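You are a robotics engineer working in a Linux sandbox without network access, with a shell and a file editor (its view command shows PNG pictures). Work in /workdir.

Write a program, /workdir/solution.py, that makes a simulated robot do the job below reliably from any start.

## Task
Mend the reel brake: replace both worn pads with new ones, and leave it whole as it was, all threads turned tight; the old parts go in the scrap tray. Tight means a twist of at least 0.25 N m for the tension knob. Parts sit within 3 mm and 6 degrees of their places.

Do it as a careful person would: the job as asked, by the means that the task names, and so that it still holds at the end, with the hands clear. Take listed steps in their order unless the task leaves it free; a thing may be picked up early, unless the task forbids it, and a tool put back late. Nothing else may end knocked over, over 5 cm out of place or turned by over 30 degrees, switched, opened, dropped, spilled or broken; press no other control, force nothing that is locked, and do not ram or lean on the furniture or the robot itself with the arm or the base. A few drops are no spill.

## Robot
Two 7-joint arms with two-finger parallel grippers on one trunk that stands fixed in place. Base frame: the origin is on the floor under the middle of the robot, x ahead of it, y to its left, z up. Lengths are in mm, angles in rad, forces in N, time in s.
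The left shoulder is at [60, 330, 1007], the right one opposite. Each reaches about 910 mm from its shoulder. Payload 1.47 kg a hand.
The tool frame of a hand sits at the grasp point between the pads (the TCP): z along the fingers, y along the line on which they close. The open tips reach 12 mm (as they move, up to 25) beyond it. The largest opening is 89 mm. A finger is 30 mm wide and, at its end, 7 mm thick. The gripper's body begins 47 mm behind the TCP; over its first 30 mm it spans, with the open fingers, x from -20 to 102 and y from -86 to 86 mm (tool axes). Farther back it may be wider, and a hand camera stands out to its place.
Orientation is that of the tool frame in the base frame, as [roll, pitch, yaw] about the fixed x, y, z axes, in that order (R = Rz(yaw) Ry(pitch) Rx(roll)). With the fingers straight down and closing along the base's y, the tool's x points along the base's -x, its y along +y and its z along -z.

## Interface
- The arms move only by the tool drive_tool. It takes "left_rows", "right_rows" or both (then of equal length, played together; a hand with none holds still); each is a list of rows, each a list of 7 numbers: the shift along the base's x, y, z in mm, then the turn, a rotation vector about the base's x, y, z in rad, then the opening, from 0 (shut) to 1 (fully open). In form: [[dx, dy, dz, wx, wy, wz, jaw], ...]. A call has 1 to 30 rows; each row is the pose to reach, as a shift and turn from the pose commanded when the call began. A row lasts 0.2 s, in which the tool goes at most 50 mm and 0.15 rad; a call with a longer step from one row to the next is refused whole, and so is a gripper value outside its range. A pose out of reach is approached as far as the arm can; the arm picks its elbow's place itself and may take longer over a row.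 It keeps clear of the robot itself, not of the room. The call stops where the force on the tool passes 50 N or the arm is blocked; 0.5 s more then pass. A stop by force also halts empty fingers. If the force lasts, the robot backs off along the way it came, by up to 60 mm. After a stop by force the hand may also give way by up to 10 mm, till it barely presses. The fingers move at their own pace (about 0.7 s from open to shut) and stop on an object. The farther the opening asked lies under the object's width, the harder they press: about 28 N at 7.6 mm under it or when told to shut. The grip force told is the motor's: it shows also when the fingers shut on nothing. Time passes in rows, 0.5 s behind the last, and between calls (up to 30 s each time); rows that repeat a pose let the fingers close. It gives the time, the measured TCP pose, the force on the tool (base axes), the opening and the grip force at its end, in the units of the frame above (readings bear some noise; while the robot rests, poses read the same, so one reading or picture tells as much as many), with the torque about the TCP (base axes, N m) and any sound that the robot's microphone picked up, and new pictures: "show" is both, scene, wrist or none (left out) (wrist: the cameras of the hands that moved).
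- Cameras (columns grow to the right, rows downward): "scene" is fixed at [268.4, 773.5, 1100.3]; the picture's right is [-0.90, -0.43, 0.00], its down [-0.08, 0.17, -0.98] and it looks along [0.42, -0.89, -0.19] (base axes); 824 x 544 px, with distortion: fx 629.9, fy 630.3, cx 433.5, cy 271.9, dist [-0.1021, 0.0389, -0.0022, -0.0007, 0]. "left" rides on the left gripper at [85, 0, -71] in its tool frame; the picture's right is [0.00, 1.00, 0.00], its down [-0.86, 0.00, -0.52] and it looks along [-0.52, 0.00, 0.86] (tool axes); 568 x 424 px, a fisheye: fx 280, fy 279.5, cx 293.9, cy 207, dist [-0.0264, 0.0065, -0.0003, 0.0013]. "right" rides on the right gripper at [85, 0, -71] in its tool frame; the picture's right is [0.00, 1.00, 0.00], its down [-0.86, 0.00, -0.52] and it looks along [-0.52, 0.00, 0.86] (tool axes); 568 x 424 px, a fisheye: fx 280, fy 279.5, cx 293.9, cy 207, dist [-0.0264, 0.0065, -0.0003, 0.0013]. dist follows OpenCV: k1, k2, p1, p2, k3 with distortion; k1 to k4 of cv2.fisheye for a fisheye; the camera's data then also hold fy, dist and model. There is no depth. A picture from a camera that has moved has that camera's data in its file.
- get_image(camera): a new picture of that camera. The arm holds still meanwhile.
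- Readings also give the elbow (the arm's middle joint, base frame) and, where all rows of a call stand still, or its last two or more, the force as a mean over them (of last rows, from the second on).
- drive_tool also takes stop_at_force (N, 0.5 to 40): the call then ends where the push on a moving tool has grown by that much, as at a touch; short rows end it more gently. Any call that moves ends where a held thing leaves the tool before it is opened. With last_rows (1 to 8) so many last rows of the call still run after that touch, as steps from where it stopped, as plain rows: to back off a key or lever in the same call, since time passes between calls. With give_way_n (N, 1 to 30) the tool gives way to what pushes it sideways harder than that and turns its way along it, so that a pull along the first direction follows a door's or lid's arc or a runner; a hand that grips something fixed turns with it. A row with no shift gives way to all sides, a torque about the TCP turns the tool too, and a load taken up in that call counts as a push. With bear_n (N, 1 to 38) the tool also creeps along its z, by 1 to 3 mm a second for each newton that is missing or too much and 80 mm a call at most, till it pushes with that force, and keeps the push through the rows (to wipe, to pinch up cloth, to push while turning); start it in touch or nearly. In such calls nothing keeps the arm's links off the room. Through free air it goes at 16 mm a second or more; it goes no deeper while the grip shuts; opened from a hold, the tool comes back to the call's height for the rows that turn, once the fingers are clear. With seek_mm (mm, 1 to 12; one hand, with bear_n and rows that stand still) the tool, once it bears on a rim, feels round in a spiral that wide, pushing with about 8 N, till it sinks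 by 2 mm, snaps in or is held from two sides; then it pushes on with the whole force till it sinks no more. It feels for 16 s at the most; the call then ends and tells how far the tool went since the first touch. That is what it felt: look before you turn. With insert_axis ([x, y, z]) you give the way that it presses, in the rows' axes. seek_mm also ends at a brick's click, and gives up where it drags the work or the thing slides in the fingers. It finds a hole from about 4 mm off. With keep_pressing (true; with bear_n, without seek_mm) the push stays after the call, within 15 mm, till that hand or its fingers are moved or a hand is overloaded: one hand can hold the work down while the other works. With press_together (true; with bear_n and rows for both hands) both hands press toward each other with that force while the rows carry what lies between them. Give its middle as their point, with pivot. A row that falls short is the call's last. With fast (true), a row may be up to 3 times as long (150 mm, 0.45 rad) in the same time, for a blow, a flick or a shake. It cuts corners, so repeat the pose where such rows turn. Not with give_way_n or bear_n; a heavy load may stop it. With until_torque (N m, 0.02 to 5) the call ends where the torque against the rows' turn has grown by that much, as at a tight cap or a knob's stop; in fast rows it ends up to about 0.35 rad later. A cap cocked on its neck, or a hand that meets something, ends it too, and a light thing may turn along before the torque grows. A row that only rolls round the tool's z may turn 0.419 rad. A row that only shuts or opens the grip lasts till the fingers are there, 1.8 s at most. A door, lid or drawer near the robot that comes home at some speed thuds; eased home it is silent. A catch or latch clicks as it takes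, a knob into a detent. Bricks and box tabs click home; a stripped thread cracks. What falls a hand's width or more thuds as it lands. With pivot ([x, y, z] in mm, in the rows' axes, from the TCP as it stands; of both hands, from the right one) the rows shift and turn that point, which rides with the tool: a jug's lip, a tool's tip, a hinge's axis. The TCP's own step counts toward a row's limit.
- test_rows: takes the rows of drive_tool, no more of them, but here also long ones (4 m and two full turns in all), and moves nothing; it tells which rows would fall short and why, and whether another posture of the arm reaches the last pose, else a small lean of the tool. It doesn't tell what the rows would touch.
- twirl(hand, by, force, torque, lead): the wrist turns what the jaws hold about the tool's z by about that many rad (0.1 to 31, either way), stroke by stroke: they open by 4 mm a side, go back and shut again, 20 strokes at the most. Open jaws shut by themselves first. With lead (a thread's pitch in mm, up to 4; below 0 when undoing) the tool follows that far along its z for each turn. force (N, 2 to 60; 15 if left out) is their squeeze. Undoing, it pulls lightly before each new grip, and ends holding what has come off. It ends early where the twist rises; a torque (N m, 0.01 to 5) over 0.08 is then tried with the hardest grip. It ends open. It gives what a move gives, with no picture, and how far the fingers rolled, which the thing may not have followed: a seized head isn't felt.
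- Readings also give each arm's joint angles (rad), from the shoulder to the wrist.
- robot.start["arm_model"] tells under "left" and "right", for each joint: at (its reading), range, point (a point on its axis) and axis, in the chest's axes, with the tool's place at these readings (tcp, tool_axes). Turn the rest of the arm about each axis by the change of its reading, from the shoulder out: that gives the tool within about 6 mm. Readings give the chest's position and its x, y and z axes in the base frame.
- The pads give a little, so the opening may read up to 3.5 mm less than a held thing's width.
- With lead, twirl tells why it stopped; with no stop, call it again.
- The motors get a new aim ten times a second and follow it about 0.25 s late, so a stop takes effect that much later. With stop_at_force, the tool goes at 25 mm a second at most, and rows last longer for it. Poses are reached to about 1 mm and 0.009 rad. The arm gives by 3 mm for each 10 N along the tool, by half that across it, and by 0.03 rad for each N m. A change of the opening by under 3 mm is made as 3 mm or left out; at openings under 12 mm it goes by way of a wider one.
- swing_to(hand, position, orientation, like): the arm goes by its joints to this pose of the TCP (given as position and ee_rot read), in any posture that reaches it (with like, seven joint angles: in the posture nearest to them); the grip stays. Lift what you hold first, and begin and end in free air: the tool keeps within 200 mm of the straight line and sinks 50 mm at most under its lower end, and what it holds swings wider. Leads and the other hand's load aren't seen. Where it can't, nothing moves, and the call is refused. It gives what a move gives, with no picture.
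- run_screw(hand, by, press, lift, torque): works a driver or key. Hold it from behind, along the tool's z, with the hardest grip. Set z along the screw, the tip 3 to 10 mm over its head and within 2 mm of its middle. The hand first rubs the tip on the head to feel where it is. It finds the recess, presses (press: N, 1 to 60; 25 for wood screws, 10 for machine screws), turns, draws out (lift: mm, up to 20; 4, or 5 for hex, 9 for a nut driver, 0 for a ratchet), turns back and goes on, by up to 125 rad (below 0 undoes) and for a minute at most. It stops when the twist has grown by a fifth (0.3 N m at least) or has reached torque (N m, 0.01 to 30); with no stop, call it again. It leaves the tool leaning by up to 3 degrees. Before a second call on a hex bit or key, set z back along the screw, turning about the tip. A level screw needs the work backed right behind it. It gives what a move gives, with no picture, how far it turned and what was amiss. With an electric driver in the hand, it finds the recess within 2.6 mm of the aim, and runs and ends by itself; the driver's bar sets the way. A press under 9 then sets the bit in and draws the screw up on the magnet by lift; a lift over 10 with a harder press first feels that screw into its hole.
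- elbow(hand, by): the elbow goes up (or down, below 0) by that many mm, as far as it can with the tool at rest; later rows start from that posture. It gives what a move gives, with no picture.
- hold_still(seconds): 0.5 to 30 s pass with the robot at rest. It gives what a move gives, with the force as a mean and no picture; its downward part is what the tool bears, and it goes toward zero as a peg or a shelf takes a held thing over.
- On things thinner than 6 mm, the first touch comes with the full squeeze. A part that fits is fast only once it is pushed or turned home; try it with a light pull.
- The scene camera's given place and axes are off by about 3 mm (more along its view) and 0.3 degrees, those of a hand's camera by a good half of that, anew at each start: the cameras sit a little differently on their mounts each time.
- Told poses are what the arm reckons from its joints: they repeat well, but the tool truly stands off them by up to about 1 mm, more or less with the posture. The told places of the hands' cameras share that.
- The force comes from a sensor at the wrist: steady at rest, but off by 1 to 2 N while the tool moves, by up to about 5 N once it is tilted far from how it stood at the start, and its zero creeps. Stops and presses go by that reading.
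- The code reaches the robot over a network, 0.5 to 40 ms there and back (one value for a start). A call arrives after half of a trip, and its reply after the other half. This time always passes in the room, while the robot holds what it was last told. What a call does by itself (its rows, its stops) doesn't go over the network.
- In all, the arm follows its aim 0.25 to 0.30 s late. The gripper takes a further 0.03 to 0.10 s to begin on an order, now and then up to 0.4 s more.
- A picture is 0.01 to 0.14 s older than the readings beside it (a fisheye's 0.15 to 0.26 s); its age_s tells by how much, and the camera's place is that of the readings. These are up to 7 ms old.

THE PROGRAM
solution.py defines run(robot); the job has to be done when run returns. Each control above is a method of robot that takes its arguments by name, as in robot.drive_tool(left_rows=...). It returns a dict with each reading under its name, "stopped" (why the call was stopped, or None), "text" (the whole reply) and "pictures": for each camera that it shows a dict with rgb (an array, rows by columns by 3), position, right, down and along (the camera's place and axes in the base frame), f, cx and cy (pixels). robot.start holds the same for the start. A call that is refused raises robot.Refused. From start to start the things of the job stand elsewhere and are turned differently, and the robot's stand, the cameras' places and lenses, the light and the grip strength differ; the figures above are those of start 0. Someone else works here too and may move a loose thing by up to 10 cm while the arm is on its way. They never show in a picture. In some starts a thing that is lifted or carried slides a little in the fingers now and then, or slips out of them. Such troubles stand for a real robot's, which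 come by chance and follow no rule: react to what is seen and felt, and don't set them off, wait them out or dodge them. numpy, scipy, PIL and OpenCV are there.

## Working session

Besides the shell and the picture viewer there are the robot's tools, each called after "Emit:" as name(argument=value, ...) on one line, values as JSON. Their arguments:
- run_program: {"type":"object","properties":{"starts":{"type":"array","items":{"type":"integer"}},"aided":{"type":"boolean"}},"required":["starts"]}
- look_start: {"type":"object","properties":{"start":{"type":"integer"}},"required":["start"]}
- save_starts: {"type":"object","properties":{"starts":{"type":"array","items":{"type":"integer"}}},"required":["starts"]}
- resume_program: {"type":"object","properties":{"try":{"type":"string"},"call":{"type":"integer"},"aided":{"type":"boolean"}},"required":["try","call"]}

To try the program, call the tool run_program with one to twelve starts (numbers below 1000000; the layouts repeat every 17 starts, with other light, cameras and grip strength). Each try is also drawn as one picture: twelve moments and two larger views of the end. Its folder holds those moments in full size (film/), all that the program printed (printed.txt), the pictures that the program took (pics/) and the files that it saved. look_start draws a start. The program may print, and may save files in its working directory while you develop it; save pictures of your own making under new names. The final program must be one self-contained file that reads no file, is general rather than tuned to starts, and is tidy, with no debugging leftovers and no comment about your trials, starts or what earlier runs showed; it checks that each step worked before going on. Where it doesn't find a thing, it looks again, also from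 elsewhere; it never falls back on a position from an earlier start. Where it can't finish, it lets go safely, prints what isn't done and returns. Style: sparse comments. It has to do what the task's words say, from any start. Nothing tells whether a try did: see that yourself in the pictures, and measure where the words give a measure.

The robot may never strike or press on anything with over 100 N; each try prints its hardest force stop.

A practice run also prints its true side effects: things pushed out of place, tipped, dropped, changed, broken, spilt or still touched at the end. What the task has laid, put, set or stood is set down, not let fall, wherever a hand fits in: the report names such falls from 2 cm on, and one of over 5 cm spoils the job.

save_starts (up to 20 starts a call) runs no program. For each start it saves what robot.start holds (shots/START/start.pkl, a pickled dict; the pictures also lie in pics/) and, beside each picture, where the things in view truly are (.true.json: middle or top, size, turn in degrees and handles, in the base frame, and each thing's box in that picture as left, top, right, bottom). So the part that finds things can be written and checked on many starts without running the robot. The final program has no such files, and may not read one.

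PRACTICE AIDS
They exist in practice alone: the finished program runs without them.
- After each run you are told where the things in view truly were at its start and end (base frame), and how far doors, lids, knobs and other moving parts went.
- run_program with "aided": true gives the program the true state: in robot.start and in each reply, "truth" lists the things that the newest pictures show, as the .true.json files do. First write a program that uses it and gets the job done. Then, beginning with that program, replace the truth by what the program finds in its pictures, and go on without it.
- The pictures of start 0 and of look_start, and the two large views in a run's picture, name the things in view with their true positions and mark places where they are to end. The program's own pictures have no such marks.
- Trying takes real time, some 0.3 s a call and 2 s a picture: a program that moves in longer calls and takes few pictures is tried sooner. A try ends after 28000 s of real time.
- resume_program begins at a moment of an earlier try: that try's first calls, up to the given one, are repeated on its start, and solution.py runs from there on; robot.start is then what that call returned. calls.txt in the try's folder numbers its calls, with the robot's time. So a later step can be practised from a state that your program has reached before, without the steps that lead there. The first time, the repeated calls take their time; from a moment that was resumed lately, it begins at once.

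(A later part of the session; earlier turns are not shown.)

```bash
cd /workdir; sed -n 400,760p src/b_job.py; cat src/h_log.py src/h_drop.py
```

```text
        if quality < GOOD_FIT + 0.13 * (part.kind is KNOB):
            part.place = 'lost'
            raise Mishap('it is not where it was')
        moved = apart(pose, part.pose)
        part.pose[[0, 1, 5]] = pose[[0, 1, 5]]
        return moved

    def inspect(self, part, place):
        """Look closely at a place; True if the part is there."""
        self.use(self.arms_for(part, place)[0])
        views = [view.hide(self.cover(part)) for view in self.circle(np.r_[place, BENCH + 110], 3)]
        pose = find_pose(views, part.kind, place) if views else None
        if pose is None or self.backdrop[tuple(cells(pose))] > BENCH + 20:
            return False
        part.pose = pose
        part.place = self.place_of(part)
        return True

    def search(self, part):
        first, second = self.arms_for(part, part.pose)
        last, over = np.r_[part.pose[:2], 960], np.r_[first.spindle, 980]
        stations = ((first, last, 1.0), (first, over, 2.5), (first, over, 4.5),
                    (first, first.home, 1.0), (second, second.home, 1.0), (second, over, 1.0))
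        unchecked = (self.inland > 15) & (cv2.dilate(self.backdrop, disc(8)) == BENCH)
        for arm, point, skew in stations:
            self.use(arm)
            yaw = arm.skewed(point, skew)
            pose = np.r_[point - 30 * heading(yaw), yaw, 0]
            if not self.in_reach(pose):
                continue
            self.travel(pose)
            score = leads(arm.look().hide(self.cover(part)), part.kind) * unchecked - apart(GRID, last) / 4000
            for place in islice(peaks(score, 0.2, 50), 2 if point is last else 3):
                if self.inspect(part, place):
                    return
                unchecked &= apart(GRID, place) > 28
        part.place, part.pose = 'near spindle', np.r_[self.seat(part), 0, 0, 0]
        raise Mishap('it is nowhere to be seen')

    # Taking and putting

    def close_on(self, part, pose, grip):
        self.travel(pose)
        self.arm.settle()
        self.arm.follow([pose], stop_at_force=6)
        self.arm.rest()
        if self.arm.position[2] > pose[2] + 2.4:
            raise Mishap('something is in the way of the fingers')
        self.arm.settle()
        self.arm.shut(part, grip)

    def find_grip(self, part):
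        """A pose and a grip for the part, with the arm that has them put to use; or None."""
        kind, body = part.kind, hand(part.kind.width + SPARE)
        usual = spindle_grip(kind, part.pose[2] > REST_TOP and apart(part.pose, self.arm.spindle) > 95)
        for arm in self.arms_for(part, part.pose):
            self.use(arm)
            arm.open(kind.width + SPARE)
            plain = [(tool_pose(part.pose, usual, arm.grip_yaw(part, skew), usual.level), usual)
                     for skew in self.skews() if part.level()]
            for options in (plain, *rescue_grips(part, arm)):
                chosen = self.choose(self.roomy(options, body, part))
                if chosen:
                    return chosen
        return None

    def drag(self, part):
        """Draw a part into the open with the shut fingertips on its middle."""
        self.use(self.arms_for(part, part.pose)[0])
        arm, top = self.arm, part.pose[:3] + UP * part.kind.height / 2
        room = np.minimum(distances(self.relief(0, part) <= BENCH), self.inland)
        room = -apart(GRID, self.tray) if self.over_tray(part, 0) else room
        spot = next(peaks(room - 3 * abs(apart(GRID, top) - 45), -np.inf, 0))
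        tips = [make_grip(part.kind._replace(width=0), tilt, 0, 0) for tilt in (TILT, 0.3, -TILT, 0)]
        options = [(tool_pose(top, tip, arm.skewed(top, skew), tip.level), tip) for tip in tips for skew in ALL_SKEWS]
        arm.open(0)
        chosen = self.choose(self.roomy(options, hand(0), part))
        if chosen:
            self.travel(chosen[0])
            arm.settle()
            arm.follow([chosen[0]], stop_at_force=3)
            arm.play(np.linspace(arm.pose, arm.pose + np.r_[spot - top[:2], 0, 0, 0], 30), bear_n=5)
            arm.pose[:3], arm.aim = arm.position, (arm.position, arm.turn)
            part.pose[:2] = spot
            self.rise()
            arm.settle()

    def pick_up(self, part):
        chosen = self.find_grip(part) if part.misses < 2 else None
        if not chosen:
            part.place, part.misses = 'lost', 0
            self.drag(part)
            raise Mishap('the fingers cannot get at it')
        pose, grip = chosen
        if part.level():
            self.travel(pose + [0, 0, 85, 0, 0])
            if self.confirm(part) > 8:
                raise Mishap('it has been moved')
            yaw = nearest(part.pose[5], pose[3], LOBE) if part.kind is KNOB else pose[3]
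            pose = tool_pose(part.pose, grip, yaw, pose[4])
        try:
            self.close_on(part, pose, grip)
        except Mishap:
            part.place, part.misses = 'lost', part.misses + 1
            raise
        part.misses = 0

    def spindle_pose(self, centre, grip):
        options = ((tool_pose(centre, grip, self.arm.skewed(centre, skew), grip.level), grip) for skew in self.skews())
        chosen = self.choose(options)
        if not chosen:
            raise Mishap('the spindle is out of reach')
        return chosen[0]

    def take_off(self, part):
        self.use(self.arms_for(part, self.arm.spindle)[0])
        arm, grip = self.arm, spindle_grip(part.kind, True)
        if part.kind is KNOB:
            self.unscrew(part, grip)
        else:
            arm.open(part.kind.width + SPARE)
            self.close_on(part, self.spindle_pose(self.seat(part), grip), grip)
        if not self.rise():
            raise Mishap('it sticks on the spindle')

    def set_down(self, part, spots, tilts, floor, gap):
        arm, width = self.arm, part.kind.width
        closed, options = arm.body(), []
        for spot, tilt, skew in product(spots, np.clip(tilts, *TILT_LIMITS), self.skews()):
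            pose = tool_pose(np.r_[spot[:2], 0], arm.grip, arm.skewed(spot, skew), tilt)
            pose[2] = floor - attitude(pose[3:]).apply(closed)[:, 2].min()
            options.append((pose, spot))
        chosen = self.choose(self.roomy(options, arm.body(width + gap), part))
        if not chosen:
            raise Mishap('there is no room to set it down')
        pose, spot = chosen
        self.travel(pose)
        arm.follow([pose - [0, 0, 8, 0, 0]], stop_at_force=3.5)
        if arm.pose[2] > pose[2] + 17:  # more than a slide in the fingers explains
            self.fixtures.append(drum(width / 2, BENCH, floor + 17) + [*spot[:2], 0])
            raise Mishap('something is in the way where it should go')
        arm.open(width + gap)
        part.pose = np.r_[spot[:2], floor + part.kind.height / 2, 0, 0, arm.pose[3]]
        part.place = 'loose'
        arm.shift(85)
        self.confirm(part)

    def park(self, part):
        arm = self.arm
        room, reach = distances(self.relief(0) <= BENCH), apart(GRID, arm.shoulder)
        cost = apart(GRID, arm.spindle) + 4 * np.maximum(100 - room, 0) + 7 * np.maximum(170 - self.inland, 0)
        for point in [arm.spindle] + [other.pose for other in self.parts if other.place == 'loose']:
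            cost += 4 * np.maximum(165 - apart(GRID, point), 0)
        own_side = arm.sign * (GRID[..., 1] - arm.spindle[1]) > -30
        allowed = own_side & (room > 45) & (self.inland > 70) & (reach > 380) & (reach < 680)
        spots = list(islice(peaks(np.where(allowed, -cost, -np.inf), -np.inf, 50), 8))
        self.set_down(part, spots, [arm.grip.level], BENCH, 12)
        part.place = self.place_of(part)

    def scrap(self, part):
        spots = on_bench([(x, y, 0) for x, y in product((-34, 34, -38, 38, -30, 30), (0, -10, 10))], self.tray)
        self.set_down(part, spots, self.arm.grip.level - np.array([0.23, 0, 0.4]), TRAY_FLOOR, 7)

    def thread(self, pose, depth):
        """Get the held part over the spindle's tip, feeling round for the way if it lands on it."""
        arm = self.arm
        for offset in (np.zeros(3), np.zeros(3), *(2.4 * heading(np.arange(6) * 2 * np.pi * 5 / 6))):
            arm.follow([np.r_[pose[:2] + offset[:2], arm.pose[2:]]], stop_at_force=8)
            arm.settle()
            arm.shift(pose[2] + depth - 9 - arm.pose[2], stop_at_force=5)
            if arm.pose[2] < pose[2] + depth - 6:
                return True
            arm.shift(3)
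        return False

    def lower(self, pose):
        """Slide the part down the spindle, on which it may rub; True if it lands at the right height."""
        arm = self.arm
        for _ in range(4):
            if arm.pose[2] < pose[2] + 7 or not arm.shift(pose[2] + 6 - arm.pose[2], stop_at_force=10):
                return arm.shift(pose[2] - 7 - arm.pose[2], stop_at_force=5)
        return False

    def put_on(self, part):
        arm, seat = self.arm, self.seat(part)
        if part.kind is KNOB:
            pose = tool_pose(seat, arm.grip, arm.skewed(seat, np.pi) + STROKE / 2, 0)
        else:
            pose = self.spindle_pose(seat, arm.grip)
        self.travel(pose)
        arm.settle()
        if not (self.thread(pose, SPINDLE_TOP - seat[2] + part.kind.height / 2) and self.lower(pose)):
            arm.grip = arm.grip._replace(exact=False)
            raise Mishap('it does not go down on its seat')
        part.place, part.pose = 'near spindle', np.r_[seat, 0, 0, 0]
        if part.kind is KNOB:
            self.screw_down(part)
        else:
            arm.open(part.kind.width + SPARE)
        part.place = 'spindle'
        self.rise()

    # The knob

    def measure_knob(self, part, yaw):
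        """Set the knob's height and spin from two views on the spindle; the hand ends over it near this yaw."""
        arm, views = self.arm, []
        for angle in (arm.skewed(arm.spindle, np.pi), yaw):
            self.travel(np.r_[arm.spindle, SPINDLE_TOP + 48, angle, 0])
            views.append(arm.look())
        fits = [fit_part(views, KNOB, np.r_[arm.spindle, KNOB_HOME + rise, 0, 0, 0], [1, 1, 4, 0.02, 0.02])
                for rise in (0, THREAD / 2, THREAD)]
        pose, quality = max(fits, key=lambda result: result[1])
        if quality < GOOD_FIT:
            part.place = 'lost'
            raise Mishap('it is not on the spindle')
        part.pose = np.r_[arm.spindle, pose[2], 0, 0, pose[5]]

    def new_hold(self, part, yaw):
        arm, grip = self.arm, self.arm.grip
        arm.open(KNOB.width + 22)
        part.place = 'near spindle'
        arm.follow([np.r_[arm.spindle, arm.pose[2:]]])
        arm.shift(yaw=nearest(arm.pose[3], yaw, LOBE) - arm.pose[3], turn=0.4)
        arm.settle()
        arm.shut(part, grip)

    def unscrew(self, part, grip):
        arm, lead = self.arm, PITCH * STROKE / (2 * np.pi)
        start = arm.skewed(arm.spindle, np.pi) - STROKE / 2
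        arm.open(KNOB.width + 22)
        self.measure_knob(part, start)
        self.close_on(part, tool_pose(part.pose, grip, nearest(part.pose[5], start, LOBE), 0), grip)
        arm.shift(yaw=0.15, turn=0.05)
        for _ in range(16):
            arm.shift(lead, start + STROKE - arm.pose[3], turn=0.4)
            part.pose[2] += lead
            held = arm.pose.copy()
            if part.pose[2] > KNOB_HOME + THREAD - 2.5:
                if not arm.shift(7, stop_at_force=6):
                    return
                arm.follow([held])
            self.new_hold(part, start)
        raise Mishap('it does not come off')

    def screw_down(self, part):
        arm, lead = self.arm, PITCH * STROKE / (2 * np.pi)
        start = arm.pose[3]
        for _ in range(16):
            if arm.shift(-lead, -STROKE, turn=0.3, until_torque=TIGHT) and self.twist_tight():
                break
            self.new_hold(part, start)
        else:
            raise Mishap('it does not come tight')
        arm.open(KNOB.width + 22)
        part.place = 'near spindle'
        self.measure_knob(part, arm.skewed(arm.spindle, 1.0))
        if abs(part.pose[2] - KNOB_HOME) > 3:
            part.place = 'near spindle'
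            raise Mishap('it jams before it is down')

    def twist_tight(self):
        for _ in range(10):
            self.arm.shift(yaw=-0.015)
            self.arm.rest()
            if self.arm.twist > TIGHT:
                return True
        return False

    # The whole

    def recover(self, part):
        """Get the hand clear, with the part if it is still held and comes along."""
        arm = self.arm
        if arm.load and arm.holds() and self.rise():
            part.place = 'hand'
            return
        if arm.load:
            part.place, part.pose = 'lost', np.r_[arm.position + arm.turn.apply(arm.grip.centre), 0, 0, 0]
            if apart(part.pose, arm.spindle) < 12:
                part.place, part.pose[:3] = 'near spindle', self.seat(part)
        arm.open(max(arm.opening, part.kind.width + SPARE))
        self.rise()

    def advance(self, part, goal):
        if part.place == 'hand' and goal == 'tray' and self.arm is self.right:
            self.find_tray()
        if part.place == 'lost':
            self.search(part)
        if part.place == 'near spindle' or part.place == 'spindle' != goal:
            self.take_off(part)
        elif part.place not in (goal, 'hand'):
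            self.pick_up(part)
        if part.place == 'hand':
            if goal == 'spindle' and self.arm.grip.exact:
                self.put_on(part)
            elif goal == 'tray' and self.arm is self.right:
                self.scrap(part)
            else:
                self.park(part)
        if goal == 'tray':
            self.find_tray()
            part.place = self.place_of(part)

    def bring(self, part, goal):
        trouble = None
        for self.attempt in range(ATTEMPTS):
            try:
                if trouble:
                    self.recover(part)
                trouble = None
                self.advance(part, goal)
                if part.place == goal:
                    return
            except (Mishap, self.robot.Refused) as error:
                trouble = error
        raise Mishap(trouble or 'it does not stay there')

    def mend(self):
        for _ in range(2):
            with suppress(Mishap, self.robot.Refused):
                self.survey()
                break
        else:
            self.survey()
        stack, fresh = self.parts[:len(STACK)], self.parts[len(STACK):]
        steps = [(part, 'tray' if part.kind is WORN_PAD else 'bench') for part in reversed(stack)]
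        steps += [(fresh.pop() if part.kind is WORN_PAD else part, 'spindle') for part in stack]
        self.to_do = [f'{part.kind.name} to the {goal}' for part, goal in steps]
        for part, goal in steps:
            self.bring(part, goal)
            self.to_do.pop(0)

    def withdraw(self):
        """Set down what is still held and take the hand away."""
        arm, part = self.arm, self.arm.load
        for step in (self.recover, self.park, self.recover):
            with suppress(Mishap, self.robot.Refused):
                if arm.load:
                    step(part)
        if arm.load:
            arm.shift(BENCH - arm.pose[2], stop_at_force=4)
        if arm.load or arm.jaw == 0:
            arm.open(FULL_OPENING - SPARE)
        self.go_home()


def run(robot):
    job = Job(robot)
    for stage in (job.mend, job.withdraw):
        try:
            stage()
        except (Mishap, robot.Refused) as error:
            print('Stopped:', error)
    print('Not done: ' + '; '.join(job.to_do) if job.to_do else 'The brake is mended.')


# ======== dev harness
import pickle as _pk, functools as _ft, traceback as _tb
np.set_printoptions(precision=1, suppress=True, linewidth=200)
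_LOG, _T, _SAVE, _ARM = [], [0.0], True, [None]
def _wrap(owner, name, after=None, before=None):
    f = owner[name] if isinstance(owner, dict) else getattr(owner, name)
    @_ft.wraps(f)
    def g(*a, **k):
        if before: before(*a, **k)
        r = f(*a, **k)
        if after: after(r, *a, **k)
        return r
    if isinstance(owner, dict): owner[name] = g
    else: setattr(owner, name, g)
_F = open('log.txt', 'w')
def _p(*a): print('%5.0f' % _T[0], *a, file=_F, flush=True)
def _read(r, s, reply):
    _T[0] = reply['time']; s.reply = reply
    s.f = np.array(reply[s.side + '_force']); s.m = np.array(reply[s.side + '_moment']); s.q = np.array(reply[s.side + '_joint angles']); s.elbow = np.array(reply[s.side + '_elbow']); _ARM[0] = s
    extra = [l for l in reply['text'].split('\n') if 'sound' in l or 'heard' in l or 'short' in l]
    if extra: _p('!! TEXT', extra)
_wrap(Arm, 'read', _read)
_TAG = ['']
def _view(r, s, reply):
    if _SAVE: _LOG.append(dict(tag=_TAG[0], side=s.side, pic=reply['pictures'][s.side], truth=reply.get('truth'), p=s.position, R=s.turn.as_matrix(), opening=s.opening, t=_T[0], mount=s.mount.copy(), load=s.load and s.load.kind.name, grip=s.load and tuple(s.grip)))
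    s.truth = reply.get('truth') or []
_wrap(Arm, 'view', _view)
def _play(r, s, poses, **k):
    e = s.position - s.aim[0]
    if np.linalg.norm(e) > 3.5 or np.linalg.norm(s.f) > 15: _p('!! off', _TAG[0], s.side, s.pose, 'e', e, 'f', s.f, k)
    if _TAG[0] in _VERBOSE and (k or len(poses) > 5): _p('   ', s.pose, 'e', e, 'f', s.f, 'm', np.round(s.m * 100), 'o', s.opening, k, r)
_VERBOSE = ()
_wrap(Arm, 'play', _play)
_init = Mishap.__init__
def _mis(s, *a): _init(s, *a); _p('!! MISHAP', _TAG[0], *a, _TOUCH if _TAG[0] == 'put_on' else '', _ARM[0].elbow if 'blocked' in str(a[0]) else '')
Mishap.__init__ = _mis
def _true(arm, part):
    nm = {'new pad': 'brake pad'}.get(part.kind.name, part.kind.name)
    c = [t for t in arm.truth if t['name'] == nm]
    if not c: return ''
    t = min(c, key=lambda t: np.linalg.norm(t['centre'] - part.pose[:3]))
    return 'err %s tilt %s' % (part.pose[:3] - t['centre'], t['tilt'])
for _n in ('survey', 'find_tray', 'search', 'pick_up', 'drag', 'take_off', 'park', 'scrap', 'put_on', 'unscrew', 'screw_down', 'twist_tight', 'recover', 'withdraw'):
    _wrap(Job, _n, before=lambda s, *a, _n=_n: _TAG.__setitem__(0, _n))
_wrap(Job, 'confirm', lambda r, s, part: _p('  confirm', part.kind.name, part.pose[:3], 'moved %.1f q %.2f' % (r, _Q[0]), _true(s.arm, part)))
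_Q = [0]
_QS, _ALL = [], {}
_wrap(globals(), 'fit_part', lambda r, *a: (_Q.__setitem__(0, r[1]), _QS.append(r[1])))
def _near(k, near):
    c = [t for e in _LOG[-3:] for t in e['truth'] or [] if t['name'] == {'new pad': 'brake pad'}.get(k.name, k.name)]
    t = min(c, key=lambda t: apart(np.array(t['centre']), near)) if c else None
    return t and (np.array(t['centre']), t['tilt'])
_wrap(globals(), 'calibrate', lambda r, v, b: _p('calib', len(v), r[0], r[1][:2], '%.2f' % r[2]))
_wrap(globals(), 'find_pose', lambda r, v, k, near: _p('  find_pose', k.name, len(v), near, None if r is None else (r[:3], np.degrees(r[3:5])), 'q %.2f' % max(_QS, default=0), 'true', _near(k, near)), lambda *a: _QS.clear())
_wrap(Job, 'survey', lambda r, s: _p('tray', s.tray * [1, 1, 57.3], 'wall', s.wall, 'pads', [p.pose[:2] for p in s.parts[7:]]))
_wrap(Job, 'find_tray', lambda r, s: _p('  tray', s.tray * [1, 1, 57.3]))
_wrap(Job, 'search', lambda r, s, part: _p('  found', part.place, _true(s.arm, part)))
_wrap(Job, 'measure_knob', lambda r, s, part, yaw: _p('  knob', part.pose[2].round(1), np.degrees(part.pose[5]).round(1), _true(s.arm, part)))
def _rel(a): return np.degrees(a.sign * (a.skewed(a.pose, 0) - a.pose[3])).round()
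_wrap(Job, 'close_on', lambda r, s, part, pose, grip: _p('  grip', s.arm.side[0], part.kind.name, 'o', s.arm.opening, 'rel', _rel(s.arm), 'tilt', pose[4], 'level %.2f' % grip.level, 'f', s.arm.f))
_wrap(Job, 'put_on', lambda r, s, part: _p('  on', part.kind.name, 'touches', _TOUCH), lambda s, part: _TOUCH.clear())
_TOUCH = []
_wrap(Arm, 'play', lambda r, s, poses, **k: r and _TAG[0] == 'put_on' and _TOUCH.append('%.1f%s' % ((s.position + s.turn.apply(s.grip.centre))[2] - s.load.kind.height / 2, s.f.round().astype(int))))
_wrap(Job, 'twist_tight', lambda r, s: _p('  tight', r, s.arm.twist, s.arm.pose))
def _swivel(s):
    line = unit(s.position + s.turn.apply([0, 0, -247]) - s.shoulder); b = s.elbow - s.shoulder
    side = unit(np.cross(UP, line)); return np.degrees(np.arctan2(s.sign * (b @ side), b @ np.cross(line, side))).round()
_SW = {}
def _el(r, s, *a, **k):
    w, old = _swivel(s), _SW.get(s.side, 0); _SW[s.side] = w
    if abs(w - old) > 35 and _TAG[0] != 'survey' or s.side == 'right' and s.elbow[1] < -420 and _T[0] > 8: _p('   elbow', _TAG[0], s.side, old, '->', w, s.elbow, s.pose, 'q', np.degrees(s.q).round())
_wrap(Arm, 'play', _el)
_wrap(Arm, 'tuck', lambda r, s: s.side == 'right' and abs(_J3[0] - s.joints[2]) > 0.01 and _p('   tuck', _TAG[0], np.degrees([_J3[0], s.joints[2]]), s.elbow, 'e', s.position - s.pose[:3]), lambda s: _J3.__setitem__(0, s.joints[2]))
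_J3 = [0]
_wrap(Job, 'drag', lambda r, s, part: _p('!! DRAGGED', part.kind.name, part.pose[:3], s.arm.pose), lambda s, part: _p('   drag from', part.pose[:3], np.degrees(part.pose[3:5])))
_wrap(Arm, 'play', lambda r, s, poses, **k: 'bear_n' in k and _p('   bore', poses[0], '->', s.position, 'f', s.f, s.reply['stopped']))
_run = run
def run(robot):
    try: _run(robot)
    except Exception: print('!! CRASH', _tb.format_exc()[-900:])
    finally:
        _p('end')
        if _SAVE: _pk.dump(_LOG, open('log.pkl', 'wb'))
# deliberate drops
_RNG = [None]; _DROPS = [0]; _P_DROP, _MAX_DROPS, _SALT = 0.16, 5, 3
_rows, _travel = Arm.rows, Job.travel
_ARMED = [False]
def _travel2(s, goal):
    if _RNG[0] is None: _RNG[0] = np.random.default_rng([int(abs(s.robot.start['left_position'][0] * 10 + s.robot.start['right_position'][1] * 1000)), _SALT])
    _ARMED[0] = bool(s.arm.load) and _DROPS[0] < _MAX_DROPS and _RNG[0].random() < _P_DROP * 2
    if not _ARMED[0]: return _travel(s, goal)
    path = s.route(goal)
    if path[0, 2] > s.arm.pose[2] + 1: s.arm.follow(path[:1])
    u = _RNG[0].random(); u = u * u if _TAG[0] in ('park', 'scrap') else 1 - u * u
    k = int(np.clip(round(u * len(path)), 2, len(path)))
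    s.arm.follow(path[1:k]); _DROPS[0] += 1
    _p('!! DROP', s.arm.load.kind.name, _TAG[0], (s.arm.position + s.arm.turn.apply(s.arm.grip.centre)))
    s.arm.jaw = s.arm.load.kind.width + 12; s.arm.shift()
Job.travel = _travel2
```

Emit:
run_program(starts=[0,2,3,5,7,9,11,14], aided=true)

```text
start 0: the program ran to its end; ended at 511 s after 359 calls; force stops 0; side effects: brake knob on the floor; picture: runs/024_start0/film.png
truly, at the start (base frame, mm): brake pad middle [559.0, 165.0, 755.0], turned -72.0 degrees; brake disc middle [680.0, 80.0, 811.0], turned -90.0 degrees; brake pad middle [648.0, 195.0, 755.0], turned -72.0 degrees; pressure plate middle [680.0, 80.0, 829.0], turned -90.0 degrees; coil spring middle [680.0, 80.0, 850.0], turned -90.0 degrees; spring collar middle [680.0, 80.0, 870.0], turned -90.0 degrees; tension knob middle [680.0, 80.0, 886.0], turned -90.0 degrees; worn pad middle [680.0, 80.0, 801.0], turned -90.0 degrees; worn pad middle [680.0, 80.0, 821.0], turned -90.0 degrees; scrap tray top [694.0, -178.0, 744.0], turned -62.0 degrees
truly, at the end (base frame, mm): brake pad middle [559.0, 165.0, 755.0], turned -72.0 degrees; brake disc middle [680.0, 80.0, 811.0], turned -90.0 degrees; brake pad middle [648.0, 195.0, 755.0], turned -71.0 degrees; pressure plate middle [680.0, 80.0, 829.0], turned -90.0 degrees; coil spring middle [680.0, 80.0, 850.0], turned -90.0 degrees; spring collar middle [680.0, 80.0, 870.0], turned -90.0 degrees; worn pad middle [680.0, 80.0, 801.0], turned -90.0 degrees; worn pad middle [680.0, 80.0, 821.0], turned -90.0 degrees; scrap tray top [694.0, -178.0, 744.0], turned -62.0 degrees; pad rest middle [603.0, 180.0, 746.0], turned -72.0 degrees; scrap tray middle [694.0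, -178.0, 755.0], turned -62.0 degrees
Stopped: it is nowhere to be seen
Not done: tension knob to the bench; spring collar to the bench; coil spring to the bench; pressure plate to the bench; worn pad to the tray; brake disc to the bench; worn pad to the tray; new pad to the spindle; brake disc to the spindle; new pad to the spindle; pressure plate to the spindle; coil spring to the spindle; spring collar to the spindle; tension knob to the spindle

start 2: the program ran to its end; ended at 905 s after 635 calls; force stops 0; side effects: none; picture: runs/024_start2/film.png
truly, at the start (base frame, mm): brake pad middle [519.0, 210.0, 755.0], turned -70.0 degrees; brake disc middle [580.0, 30.0, 811.0], turned -90.0 degrees; brake pad middle [607.0, 242.0, 755.0], turned -70.0 degrees; pressure plate middle [580.0, 30.0, 829.0], turned -90.0 degrees; coil spring middle [580.0, 30.0, 850.0], turned -90.0 degrees; spring collar middle [580.0, 30.0, 870.0], turned -90.0 degrees; tension knob middle [580.0, 30.0, 886.0], turned -90.0 degrees; worn pad middle [580.0, 30.0, 801.0], turned -90.0 degrees; worn pad middle [580.0, 30.0, 821.0], turned -90.0 degrees; scrap tray top [667.0, -252.0, 744.0], turned -100.0 degrees
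truly, at the end (base frame, mm): brake pad middle [580.0, 30.0, 821.0], turned -86.0 degrees; brake disc middle [580.0, 30.0, 811.0], turned -91.0 degrees; brake pad middle [580.0, 30.0, 801.0], turned -91.0 degrees; pressure plate middle [580.0, 30.0, 829.0], turned -94.0 degrees; coil spring middle [580.0, 30.0, 850.0], turned -91.0 degrees; spring collar middle [580.0, 30.0, 870.0], turned 83.0 degrees; tension knob middle [580.0, 30.0, 886.0], turned -151.0 degrees; worn pad middle [703.0, -252.0, 747.0], turned -55.0 degrees; worn pad middle [632.0, -242.0, 747.0], turned -129.0 degrees; scrap tray top [668.0, -248.0, 744.0], turned -101.0 degrees; pad rest middle [564.0, 226.0, 746.0], turned -70.0 degrees; scrap tray middle [668.0, -248.0, 755.0], turned -101.0 degrees
The brake is mended.

start 3: the program ran to its end; ended at 1079 s after 748 calls; force stops 0; side effects: none; picture: runs/024_start3/film.png
truly, at the start (base frame, mm): brake pad middle [563.0, 198.0, 755.0], turned -106.0 degrees; brake disc middle [630.0, 30.0, 811.0], turned -90.0 degrees; brake pad middle [654.0, 172.0, 755.0], turned -106.0 degrees; pressure plate middle [630.0, 30.0, 829.0], turned -90.0 degrees; coil spring middle [630.0, 30.0, 850.0], turned -90.0 degrees; spring collar middle [630.0, 30.0, 870.0], turned -90.0 degrees; tension knob middle [630.0, 30.0, 886.0], turned -90.0 degrees; worn pad middle [630.0, 30.0, 801.0], turned -90.0 degrees; worn pad middle [630.0, 30.0, 821.0], turned -90.0 degrees; scrap tray top [534.0, -250.0, 744.0], turned -75.0 degrees; pad rest middle [608.0, 185.0, 746.0], turned -106.0 degrees
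truly, at the end (base frame, mm): brake pad middle [630.0, 30.0, 801.0], turned -88.0 degrees; brake disc middle [630.0, 30.0, 811.0], turned 28.0 degrees; brake pad middle [630.0, 30.0, 821.0], turned -173.0 degrees; pressure plate middle [630.0, 30.0, 829.0], turned -117.0 degrees; coil spring middle [630.0, 30.0, 850.0], turned 116.0 degrees; spring collar middle [630.0, 30.0, 870.0], turned -91.0 degrees; tension knob middle [630.0, 30.0, 886.0], turned 152.0 degrees; worn pad middle [563.0, -242.0, 747.0], turned -60.0 degrees; worn pad middle [505.0, -257.0, 747.0], turned -73.0 degrees; scrap tray top [535.0, -249.0, 744.0], turned -75.0 degrees; scrap tray middle [535.0, -249.0, 755.0], turned -75.0 degrees; pad rest middle [598.0, 254.0, 746.0], turned -140.0 degrees
The brake is mended.

start 5: the program ran to its end; ended at 988 s after 665 calls; force stops 0; side effects: none; picture: runs/024_start5/film.png
truly, at the start (base frame, mm): brake pad middle [532.0, 169.0, 755.0], turned -58.0 degrees; brake disc middle [630.0, 80.0, 811.0], turned -90.0 degrees; brake pad middle [612.0, 219.0, 755.0], turned -58.0 degrees; pressure plate middle [630.0, 80.0, 829.0], turned -90.0 degrees; coil spring middle [630.0, 80.0, 850.0], turned -90.0 degrees; spring collar middle [630.0, 80.0, 870.0], turned -90.0 degrees; tension knob middle [630.0, 80.0, 886.0], turned -90.0 degrees; worn pad middle [630.0, 80.0, 801.0], turned -90.0 degrees; worn pad middle [630.0, 80.0, 821.0], turned -90.0 degrees; scrap tray top [607.0, -221.0, 744.0], turned -109.0 degrees
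truly, at the end (base frame, mm): brake pad middle [629.0, 80.0, 821.0], turned -60.0 degrees; brake disc middle [629.0, 80.0, 811.0], turned -89.0 degrees; brake pad middle [630.0, 81.0, 801.0], turned -70.0 degrees; pressure plate middle [630.0, 81.0, 829.0], turned -87.0 degrees; coil spring middle [630.0, 81.0, 850.0], turned 16.0 degrees; spring collar middle [630.0, 80.0, 870.0], turned -96.0 degrees; tension knob middle [630.0, 80.0, 886.0], turned 156.0 degrees; worn pad middle [640.0, -232.0, 747.0], turned -70.0 degrees; worn pad middle [570.0, -219.0, 747.0], turned -136.0 degrees; scrap tray top [608.0, -219.0, 744.0], turned -109.0 degrees; scrap tray middle [608.0, -219.0, 755.0], turned -109.0 degrees; pad rest middle [570.0, 198.0, 746.0], turned -58.0 degrees
The brake is mended.

start 7: the program ran to its end; ended at 1120 s after 804 calls; force stops 0; side effects: brake plate on the floor; picture: runs/024_start7/film.png
truly, at the start (base frame, mm): brake pad middle [569.0, 146.0, 755.0], turned -89.0 degrees; brake disc middle [580.0, 30.0, 811.0], turned -90.0 degrees; brake pad middle [663.0, 147.0, 755.0], turned -89.0 degrees; pressure plate middle [580.0, 30.0, 829.0], turned -90.0 degrees; coil spring middle [580.0, 30.0, 850.0], turned -90.0 degrees; spring collar middle [580.0, 30.0, 870.0], turned -90.0 degrees; tension knob middle [580.0, 30.0, 886.0], turned -90.0 degrees; worn pad middle [580.0, 30.0, 801.0], turned -90.0 degrees; worn pad middle [580.0, 30.0, 821.0], turned -90.0 degrees; scrap tray top [462.0, -226.0, 744.0], turned -91.0 degrees; scrap tray middle [462.0, -226.0, 755.0], turned -91.0 degrees
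truly, at the end (base frame, mm): brake pad middle [580.0, 30.0, 801.0], turned -79.0 degrees; brake disc middle [580.0, 30.0, 811.0], turned -93.0 degrees; brake pad middle [580.0, 30.0, 821.0], turned -120.0 degrees; coil spring middle [490.0, 262.0, 756.0], turned -14.0 degrees; spring collar middle [737.0, 313.0, 744.0], turned -62.0 degrees; tension knob middle [611.0, 308.0, 751.0], turned -172.0 degrees; worn pad middle [497.0, -222.0, 747.0], turned -50.0 degrees; worn pad middle [425.0, -223.0, 747.0], turned -121.0 degrees; scrap tray top [461.0, -224.0, 744.0], turned -91.0 degrees; scrap tray middle [461.0, -224.0, 755.0], turned -91.0 degrees; pad rest middle [615.0, 146.0, 746.0], turned -89.0 degrees
Stopped: it is nowhere to be seen
Not done: pressure plate to the spindle; coil spring to the spindle; spring collar to the spindle; tension knob to the spindle

start 9: the program ran to its end; ended at 873 s after 604 calls; force stops 0; side effects: none; picture: runs/024_start9/film.png
truly, at the start (base frame, mm): brake pad middle [515.0, 232.0, 755.0], turned -115.0 degrees; brake disc middle [580.0, -20.0, 811.0], turned -90.0 degrees; brake pad middle [600.0, 193.0, 755.0], turned -115.0 degrees; pressure plate middle [580.0, -20.0, 829.0], turned -90.0 degrees; coil spring middle [580.0, -20.0, 850.0], turned -90.0 degrees; spring collar middle [580.0, -20.0, 870.0], turned -90.0 degrees; tension knob middle [580.0, -20.0, 886.0], turned -90.0 degrees; worn pad middle [580.0, -20.0, 801.0], turned -90.0 degrees; worn pad middle [580.0, -20.0, 821.0], turned -90.0 degrees; scrap tray top [526.0, -231.0, 744.0], turned -126.0 degrees; scrap tray middle [526.0, -231.0, 755.0], turned -126.0 degrees; pad rest middle [558.0, 212.0, 746.0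], turned -115.0 degrees
truly, at the end (base frame, mm): brake pad middle [580.0, -20.0, 821.0], turned -131.0 degrees; brake disc middle [580.0, -20.0, 811.0], turned -91.0 degrees; brake pad middle [580.0, -20.0, 801.0], turned -125.0 degrees; pressure plate middle [580.0, -20.0, 829.0], turned -100.0 degrees; coil spring middle [581.0, -19.0, 850.0], turned -90.0 degrees; spring collar middle [580.0, -20.0, 870.0], turned 35.0 degrees; tension knob middle [580.0, -20.0, 886.0], turned 150.0 degrees; worn pad middle [557.0, -248.0, 747.0], turned -63.0 degrees; worn pad middle [497.0, -208.0, 747.0], turned -11.0 degrees; scrap tray top [526.0, -231.0, 744.0], turned -126.0 degrees; scrap tray middle [526.0, -231.0, 755.0], turned -126.0 degrees
The brake is mended.

start 11: the program ran to its end; ended at 889 s after 598 calls; force stops 0; side effects: none; picture: runs/024_start11/film.png
truly, at the start (base frame, mm): brake pad middle [463.0, 249.0, 755.0], turned -77.0 degrees; brake disc middle [580.0, 30.0, 811.0], turned -90.0 degrees; brake pad middle [555.0, 269.0, 755.0], turned -77.0 degrees; pressure plate middle [580.0, 30.0, 829.0], turned -90.0 degrees; coil spring middle [580.0, 30.0, 850.0], turned -90.0 degrees; spring collar middle [580.0, 30.0, 870.0], turned -90.0 degrees; tension knob middle [580.0, 30.0, 886.0], turned -90.0 degrees; worn pad middle [580.0, 30.0, 801.0], turned -90.0 degrees; worn pad middle [580.0, 30.0, 821.0], turned -90.0 degrees; scrap tray top [582.0, -230.0, 744.0], turned -85.0 degrees
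truly, at the end (base frame, mm): brake pad middle [580.0, 30.0, 821.0], turned -96.0 degrees; brake disc middle [580.0, 30.0, 811.0], turned -92.0 degrees; brake pad middle [580.0, 30.0, 801.0], turned -98.0 degrees; pressure plate middle [580.0, 30.0, 829.0], turned -93.0 degrees; coil spring middle [580.0, 31.0, 850.0], turned -91.0 degrees; spring collar middle [580.0, 30.0, 870.0], turned 163.0 degrees; tension knob middle [580.0, 30.0, 886.0], turned 149.0 degrees; worn pad middle [615.0, -224.0, 747.0], turned -17.0 degrees; worn pad middle [558.0, -204.0, 747.0], turned -101.0 degrees; scrap tray top [582.0, -230.0, 744.0], turned -85.0 degrees; pad rest middle [509.0, 259.0, 746.0], turned -77.0 degrees; scrap tray middle [582.0, -230.0, 755.0], turned -85.0 degrees
The brake is mended.

start 14: the program ran to its end; ended at 1029 s after 715 calls; force stops 0; side effects: none; picture: runs/024_start14/film.png
truly, at the start (base frame, mm): brake pad middle [443.0, 236.0, 755.0], turned -88.0 degrees; brake disc middle [530.0, 80.0, 811.0], turned -90.0 degrees; brake pad middle [537.0, 239.0, 755.0], turned -88.0 degrees; pressure plate middle [530.0, 80.0, 829.0], turned -90.0 degrees; coil spring middle [530.0, 80.0, 850.0], turned -90.0 degrees; spring collar middle [530.0, 80.0, 870.0], turned -90.0 degrees; tension knob middle [530.0, 80.0, 886.0], turned -90.0 degrees; worn pad middle [530.0, 80.0, 801.0], turned -90.0 degrees; worn pad middle [530.0, 80.0, 821.0], turned -90.0 degrees; scrap tray top [612.0, -185.0, 744.0], turned -114.0 degrees; pad rest middle [490.0, 237.0, 746.0], turned -88.0 degrees; scrap tray middle [612.0, -185.0, 755.0], turned -114.0 degrees
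truly, at the end (base frame, mm): brake pad middle [530.0, 80.0, 801.0], turned -101.0 degrees; brake disc middle [530.0, 81.0, 811.0], turned -92.0 degrees; brake pad middle [530.0, 80.0, 821.0], turned -104.0 degrees; pressure plate middle [530.0, 81.0, 829.0], turned -72.0 degrees; coil spring middle [530.0, 81.0, 850.0], turned 157.0 degrees; spring collar middle [530.0, 80.0, 870.0], turned -132.0 degrees; tension knob middle [530.0, 80.0, 886.0], turned -88.0 degrees; worn pad middle [646.0, -198.0, 747.0], turned -75.0 degrees; worn pad middle [594.0, -154.0, 747.0], turned 66.0 degrees; scrap tray top [615.0, -179.0, 744.0], turned -114.0 degrees; pad rest middle [490.0, 237.0, 746.0], turned -88.0 degrees; scrap tray middle [615.0, -179.0, 755.0], turned -114.0 degrees; reel brake leaflet middle [758.0, 191.0, 873.0], turned -95.0 degrees
The brake is mended.
```

```bash
cd /workdir; for s in 0 2 3 5 7 9 11 14; do echo "=== $s"; grep -E 'DROP|MISHAP|find_pose|DRAGGED|CRASH|!! off|found' runs/024_start$s/log.txt | cut -c1-200 | head -24; done
```

```text
=== 0
  164 !! DROP tension knob park [682.8  95.  928.3]
  165 !! MISHAP park it slipped out of the fingers  
  193 !! MISHAP search it is nowhere to be seen  
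  210 !! MISHAP unscrew it is not on the spindle  
  244 !! MISHAP search it is nowhere to be seen  
  262 !! MISHAP unscrew it is not on the spindle  
  299 !! MISHAP search it is nowhere to be seen  
  316 !! MISHAP unscrew it is not on the spindle  
  351 !! MISHAP search it is nowhere to be seen  
  369 !! MISHAP unscrew it is not on the spindle  
  375 !! off search left [676.4  94.5 945.6  -3.5   0. ] e [-2.6  2.4  0.6] f [0.2 0.3 0. ] {}
  405 !! MISHAP search it is nowhere to be seen  
  422 !! MISHAP unscrew it is not on the spindle  
  455 !! off search left [ 505.   370.  1040.    -0.9    0.1] e [-3.3  1.5  0.5] f [ 0.   0.4 -0.2] {}
  457 !! MISHAP search it is nowhere to be seen  
  465 !! off unscrew left [594.3 221.5 945.6  -2.3   0. ] e [-3.4  1.1  0.9] f [ 0.   0.1 -0.1] {}
  469 !! off unscrew left [679.4  79.9 945.6  -3.5   0. ] e [-3.1  2.6  0.1] f [ 0.1  0.3 -0.1] {}
  475 !! MISHAP unscrew it is not on the spindle  
  481 !! off search left [676.4  94.5 945.6  -3.5   0. ] e [-3.   1.5  1.3] f [0.  0.  0.1] {}
  495 !! off search left [674.3  50.3 980.   -4.9   0. ] e [-3.   2.1  1. ] f [ 0.  -0.1 -0.3] {}
  501 !! off search left [580.5 222.  980.   -2.9   0. ] e [-2.9  2.3  0.2] f [-0.1  0.1 -0.2] {}
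  506 !! off search left [ 486.6  393.7 1040.    -0.9    0. ] e [-3.3  2.2  0.9] f [-0.2  0.1  0. ] {}
  508 !! off search left [ 505.   370.  1040.    -0.9    0.1] e [-2.9  2.1  0.5] f [0.  0.3 0. ] {}
  510 !! MISHAP search it is nowhere to be seen  
=== 2
  221 !! DROP spring collar park [588.   45.6 921.7]
  222 !! MISHAP park it slipped out of the fingers  
  238   find_pose spring collar 3 [656.  92.] (array([655. ,  92.3, 750.6]), array([-2.4, 21.6])) q 0.85 true (array([655.,  92., 751.]), 159)
  238   found loose err [ 0.   0.3 -0.4] tilt 159
  251 !! DROP spring collar park [662.3 107.2 800.3]
  252 !! MISHAP park it slipped out of the fingers  
  272   find_pose spring collar 3 [656. 108.] (array([656.9, 107.2, 744.5]), array([ 0., -0.])) q 0.67 true (array([657., 107., 744.]), 180)
  272   found bench err [-0.1  0.2  0.5] tilt 180
  325 !! DROP pressure plate park [544.5 306.2 794.7]
  326 !! MISHAP park it slipped out of the fingers  
  345   find_pose pressure plate 3 [544. 312.] (array([542.2, 306.6, 745. ]), array([ 0., -0.])) q 0.73 true (array([542., 307., 745.]), 0)
  345   found bench err [ 0.2 -0.4  0. ] tilt 0
  414 !! DROP brake disc park [581.8  47.5 924.2]
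  415 !! MISHAP park it slipped out of the fingers  
  431   find_pose brake disc 3 [594. 106.] (array([593.4, 107.6, 753.7]), array([-16.8,   0.5])) q 0.69 true (array([594., 108., 754.]), 17)
  431   found loose err [-0.6 -0.4 -0.3] tilt 17
  548 !! DROP brake disc put_on [605.4 254.8 796.6]
  548 !! MISHAP put_on it slipped out of the fingers [] 
  566   find_pose brake disc 3 [608. 252.] (array([604.8, 256. , 759. ]), array([ 0., -0.])) q 0.80 true (array([605., 256., 759.]), 0)
  566   found loose err [-0.2  0.   0. ] tilt 0
  676 !! MISHAP pick_up the fingers did not shut on it  
  693   find_pose coil spring 3 [780. 340.] (array([782.1, 337. , 756. ]), array([ 0., -0.])) q 0.70 true (array([782., 337., 756.]), 0)
  693   found bench err [ 0.1 -0.   0. ] tilt 0
=== 3
  243 !! DROP coil spring park [646.8 118.1 862.9]
  244 !! MISHAP park it slipped out of the fingers  
  260   find_pose coil spring 3 [702. 160.] (array([703.3, 155.6, 754. ]), array([-43. ,  82.4])) q 0.58 true (array([704., 155., 754.]), 90)
  260   found loose err [-0.7  0.6 -0. ] tilt 90
  349 !! DROP worn pad scrap [608.5 -21.  922.3]
  350 !! MISHAP scrap it slipped out of the fingers  
  368   find_pose worn pad 3 [602. -54.] (array([602.1, -54. , 749.6]), array([12.4, -1.9])) q 0.71 true (array([603., -54., 749.]), 13)
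  368   found loose err [-0.9 -0.   0.6] tilt 13
  421 !! DROP brake disc park [622.8  65.7 924.5]
  422 !! MISHAP park it slipped out of the fingers  
  439   find_pose brake disc 3 [548. 222.] (array([549.1, 224.3, 754.3]), array([ 15.1, -13.5])) q 0.81 true (array([549., 224., 755.]), 161)
  439   found loose err [ 0.1  0.3 -0.7] tilt 161
  466 !! off drag left [537.1 269.7 790.6  -1.1   0.6] e [ 5.2 -8.5 -7.4] f [-0.6 -3.1  8.6] {'bear_n': 5}
  467 !! off drag left [542.3 261.2 810.1  -1.1   0.6] e [-2.2  1.  -4.2] f [-1.7  0.8  1.4] {'stop_at_force': 14}
  469 !! DRAGGED brake disc [538.  268.  754.3] [542.3 261.2 810.1  -1.1   0.6]
  469 !! MISHAP drag the fingers cannot get at it  
  487   find_pose brake disc 3 [544. 258.] (array([544.4, 262. , 753. ]), array([  9.4, -14.2])) q 0.75 true (array([544., 261., 754.]), 164)
  487   found loose err [ 0.4  1.  -1. ] tilt 164
  570 !! MISHAP pick_up it is not where it was  
  588   find_pose new pad 3 [500. 284.] (array([498.6, 284.8, 743. ]), array([ 0., -0.])) q 0.82 true (array([498., 284., 743.]), 0)
  588   found bench err [0.6 0.8 0. ] tilt 0
  662 !! MISHAP pick_up it is not where it was  
  678   find_pose new pad 3 [652. 192.] (array([652.5, 191. , 750.1]), array([12. , 10.4])) q 0.83 true (array([652., 190., 750.]), 16)
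  678   found loose err [0.5 1.  0.1] tilt 16
=== 5
  191 !! DROP tension knob park [635.9  94.9 928.6]
  192 !! MISHAP park it slipped out of the fingers  
  209   find_pose tension knob 3 [694. 278.] (array([694.5, 287.4, 751. ]), array([180. ,   1.5])) q 0.80 true None
  209   found loose 
  226 !! DROP tension knob park [694.3 292.6 803.7]
  227 !! MISHAP park it slipped out of the fingers  
  246   find_pose tension knob 3 [690. 286.] (array([690.8, 284.7, 751. ]), array([180. ,  -0.3])) q 0.79 true (array([691., 284., 751.]), 180)
  246   found loose err [-0.2  0.7  0. ] tilt 180
  274 !! MISHAP park it is not where it was  
  293   find_pose tension knob 3 [688. 358.] (array([688.8, 359.8, 761.8]), array([-90.3,   3.2])) q 0.71 true (array([689., 360., 762.]), 90)
  293   found loose err [-0.2 -0.2 -0.2] tilt 90
  308 !! DROP tension knob park [689.6 359.8 816. ]
  309 !! MISHAP park it slipped out of the fingers  
  327   find_pose tension knob 3 [630. 310.] (array([629.2, 314.4, 762.4]), array([-53.2, -73.5])) q 0.73 true (array([630., 314., 762.]), 90)
  327   found loose err [-0.8  0.4  0.4] tilt 90
  369 !! DROP spring collar park [625.5  96.3 922.6]
  370 !! MISHAP park it slipped out of the fingers  
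  387   find_pose spring collar 3 [590. 168.] (array([589.7, 169.4, 744.5]), array([ 0., -0.])) q 0.64 true (array([590., 169., 744.]), 0)
  387   found bench err [-0.3  0.4  0.5] tilt 0
  413 !! DROP coil spring park [570.  308.  806.7]
  414 !! MISHAP park it slipped out of the fingers  
  431   find_pose coil spring 3 [540. 284.] (array([543.2, 285. , 754. ]), array([ 59.8, -66.1])) q 0.54 true (array([542., 283., 754.]), 90)
  431   found loose err [1.2 2.  0. ] tilt 90
  475 !! MISHAP park it slipped out of the fingers  
=== 7
  248 !! DROP coil spring park [575.9  44.2 933.1]
  249 !! MISHAP park it slipped out of the fingers  
  266   find_pose coil spring 3 [524. 194.] (array([523. , 196.6, 753. ]), array([-70.3, -52.7])) q 0.72 true (array([523., 197., 754.]), 90)
  266   found loose err [ 0.  -0.4 -1. ] tilt 90
  284 !! DROP coil spring park [519.8 212.7 808. ]
  285 !! MISHAP park it slipped out of the fingers  
  303   find_pose coil spring 3 [492. 262.] (array([491.1, 261.7, 756. ]), array([-0.,  0.])) q 0.85 true (array([490., 262., 756.]), 0)
  303   found bench err [ 1.1 -0.3  0. ] tilt 0
  329 !! DROP pressure plate park [551.7 162.7 794.5]
  330 !! MISHAP park it slipped out of the fingers  
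  348   find_pose pressure plate 3 [538. 166.] (array([541.2, 166.1, 757.5]), array([-20. , -26.4])) q 0.67 true (array([541., 167., 758.]), 34)
  348   found loose err [ 0.2 -0.9 -0.5] tilt 34
  490 !! MISHAP pick_up it has been moved  
  600 !! DROP pressure plate put_on [576.5  47.2 922.5]
  601 !! MISHAP put_on it slipped out of the fingers [] 
  655   find_pose pressure plate 2 [890. 264.] None q 0.27 true (array([ -55., 5105.,    5.]), 0)
  655 !! MISHAP search it is nowhere to be seen  
  672 !! MISHAP take_off the fingers did not shut on it  
  731   find_pose pressure plate 2 [890. 264.] None q 0.29 true (array([ -55., 5105.,    5.]), 0)
  731 !! MISHAP search it is nowhere to be seen  
  748 !! MISHAP take_off the fingers did not shut on it  
  806   find_pose pressure plate 2 [882. 258.] None q 0.28 true (array([ -55., 5105.,    5.]), 0)
  806 !! MISHAP search it is nowhere to be seen  
  824 !! MISHAP take_off the fingers did not shut on it  
=== 9
  229 !! DROP spring collar park [588.1  -4.2 922. ]
  230 !! MISHAP park it slipped out of the fingers  
  246   find_pose spring collar 3 [648.  60.] (array([649.3,  60.3, 744.5]), array([ 0., -0.])) q 0.73 true (array([650.,  60., 744.]), 180)
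  246   found bench err [-0.7  0.3  0.5] tilt 180
  296 !! DROP pressure plate park [587.   16.  922.7]
  297 !! MISHAP park it slipped out of the fingers  
  314   find_pose pressure plate 3 [636. 170.] (array([634.3, 174.4, 745. ]), array([0., 0.])) q 0.81 true None
  314   found bench 
  346 !! DROP worn pad scrap [555.4 -75.1 922.4]
  347 !! MISHAP scrap it slipped out of the fingers  
  364   find_pose worn pad 3 [558. -80.] (array([557.6, -83.6, 753.6]), array([19.3,  2. ])) q 0.68 true None
  364   found loose 
  383 !! DROP worn pad scrap [549.1 -99.7 807.5]
  384 !! MISHAP scrap it slipped out of the fingers  
  403   find_pose worn pad 3 [ 548. -100.] (array([ 548.4, -101. ,  749.7]), array([12.6, -0. ])) q 0.70 true None
  403   found loose 
  508 !! MISHAP pick_up it has been moved  
  524 !! DROP new pad put_on [580.2 -19.7 921.3]
  524 !! MISHAP put_on it slipped out of the fingers [] 
=== 11
  218 !! DROP spring collar park [579.2  84.8 903.2]
  219 !! MISHAP park it slipped out of the fingers  
  236   find_pose spring collar 3 [578. 102.] (array([577.2, 102.5, 751.4]), array([-22.1,  -0.6])) q 0.69 true (array([577., 102., 752.]), 23)
  236   found loose err [ 0.2  0.5 -0.6] tilt 23
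  250 !! DROP spring collar park [577.5 118.7 806.2]
  251 !! MISHAP park it slipped out of the fingers  
  273   find_pose spring collar 3 [576. 116.] (array([577.2, 115.9, 744.5]), array([ 0., -0.])) q 0.70 true (array([577., 116., 744.]), 0)
  273   found loose err [ 0.2 -0.1  0.5] tilt 0
  293 !! DROP spring collar park [572.1 293.7 794.5]
  294 !! MISHAP park it slipped out of the fingers  
  312   find_pose spring collar 3 [576. 292.] (array([575.6, 296.4, 756.4]), array([-37.7,  27.2])) q 0.78 true (array([576., 296., 757.]), 46)
  312   found loose err [-0.4  0.4 -0.6] tilt 46
  429 !! DROP worn pad scrap [ 557.4 -173.5  801.4]
  430 !! MISHAP scrap it slipped out of the fingers  
  451   find_pose worn pad 3 [ 558. -202.] (array([ 557.6, -203. ,  747. ]), array([-0.,  0.])) q 0.68 true (array([ 558., -204.,  747.]), 0)
  451   found tray err [-0.4  1.   0. ] tilt 0
  519 !! DROP worn pad scrap [581.7  14.2 922.4]
  520 !! MISHAP scrap it slipped out of the fingers  
  537   find_pose worn pad 3 [602. -58.] (array([603.9, -57.6, 743. ]), array([-0., -0.])) q 0.73 true (array([604., -58., 743.]), 180)
  537   found bench err [-0.1  0.4  0. ] tilt 180
=== 14
  219 !! DROP spring collar park [533.4  96.7 921.6]
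  220 !! MISHAP park it slipped out of the fingers  
  236   find_pose spring collar 3 [566. 190.] (array([567.2, 190.5, 744.5]), array([ 0., -0.])) q 0.62 true (array([567., 191., 744.]), 0)
  236   found bench err [ 0.2 -0.5  0.5] tilt 0
  261 !! DROP coil spring park [586.6 362.1 806.2]
  262 !! MISHAP park it slipped out of the fingers  
  280   find_pose coil spring 3 [612. 394.] (array([615.8, 394.5, 754.1]), array([-69.6,  60.5])) q 0.54 true (array([614., 393., 754.]), 90)
  280   found loose err [1.8 1.5 0.1] tilt 90
  334 !! DROP pressure plate park [642.4 351.4 835.9]
  335 !! MISHAP park it slipped out of the fingers  
  352   find_pose pressure plate 3 [642. 352.] (array([642.7, 351.6, 745. ]), array([0., 0.])) q 0.74 true (array([642., 352., 745.]), 0)
  352   found bench err [ 0.7 -0.4  0. ] tilt 0
  384 !! DROP worn pad scrap [556.3 -55.3 798.3]
  385 !! MISHAP scrap it slipped out of the fingers  
  405   find_pose worn pad 3 [558. -58.] (array([558.4, -55.3, 743. ]), array([-0., -0.])) q 0.72 true (array([558., -56., 743.]), 0)
  405   found bench err [0.4 0.7 0. ] tilt 0
  424 !! DROP worn pad scrap [565.7 -94.1 794.8]
  425 !! MISHAP scrap it slipped out of the fingers  
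  445   find_pose worn pad 3 [590. -56.] (array([591.6, -53.6, 743. ]), array([-0.,  0.])) q 0.71 true None
  445   found bench 
  470 !! MISHAP scrap it slipped out of the fingers  
  474 !! off recover right [ 578.8 -168.4  804.4    2.5    0.4] e [ 0.   0.3 -4. ] f [-0.1 -0.5 -0.2] {'stop_at_force': 14}
  474 !! off search right [ 578.8 -168.4  838.1    2.5    0.4] e [-0.7  0.3 -4.3] f [-0.5 -0.1 -0.3] {}
  476 !! off search right [ 577.2 -184.   899.1    1.9    0.2] e [-0.7 -0.4 -3.7] f [ 0.  -0.6 -0.2] {}
```

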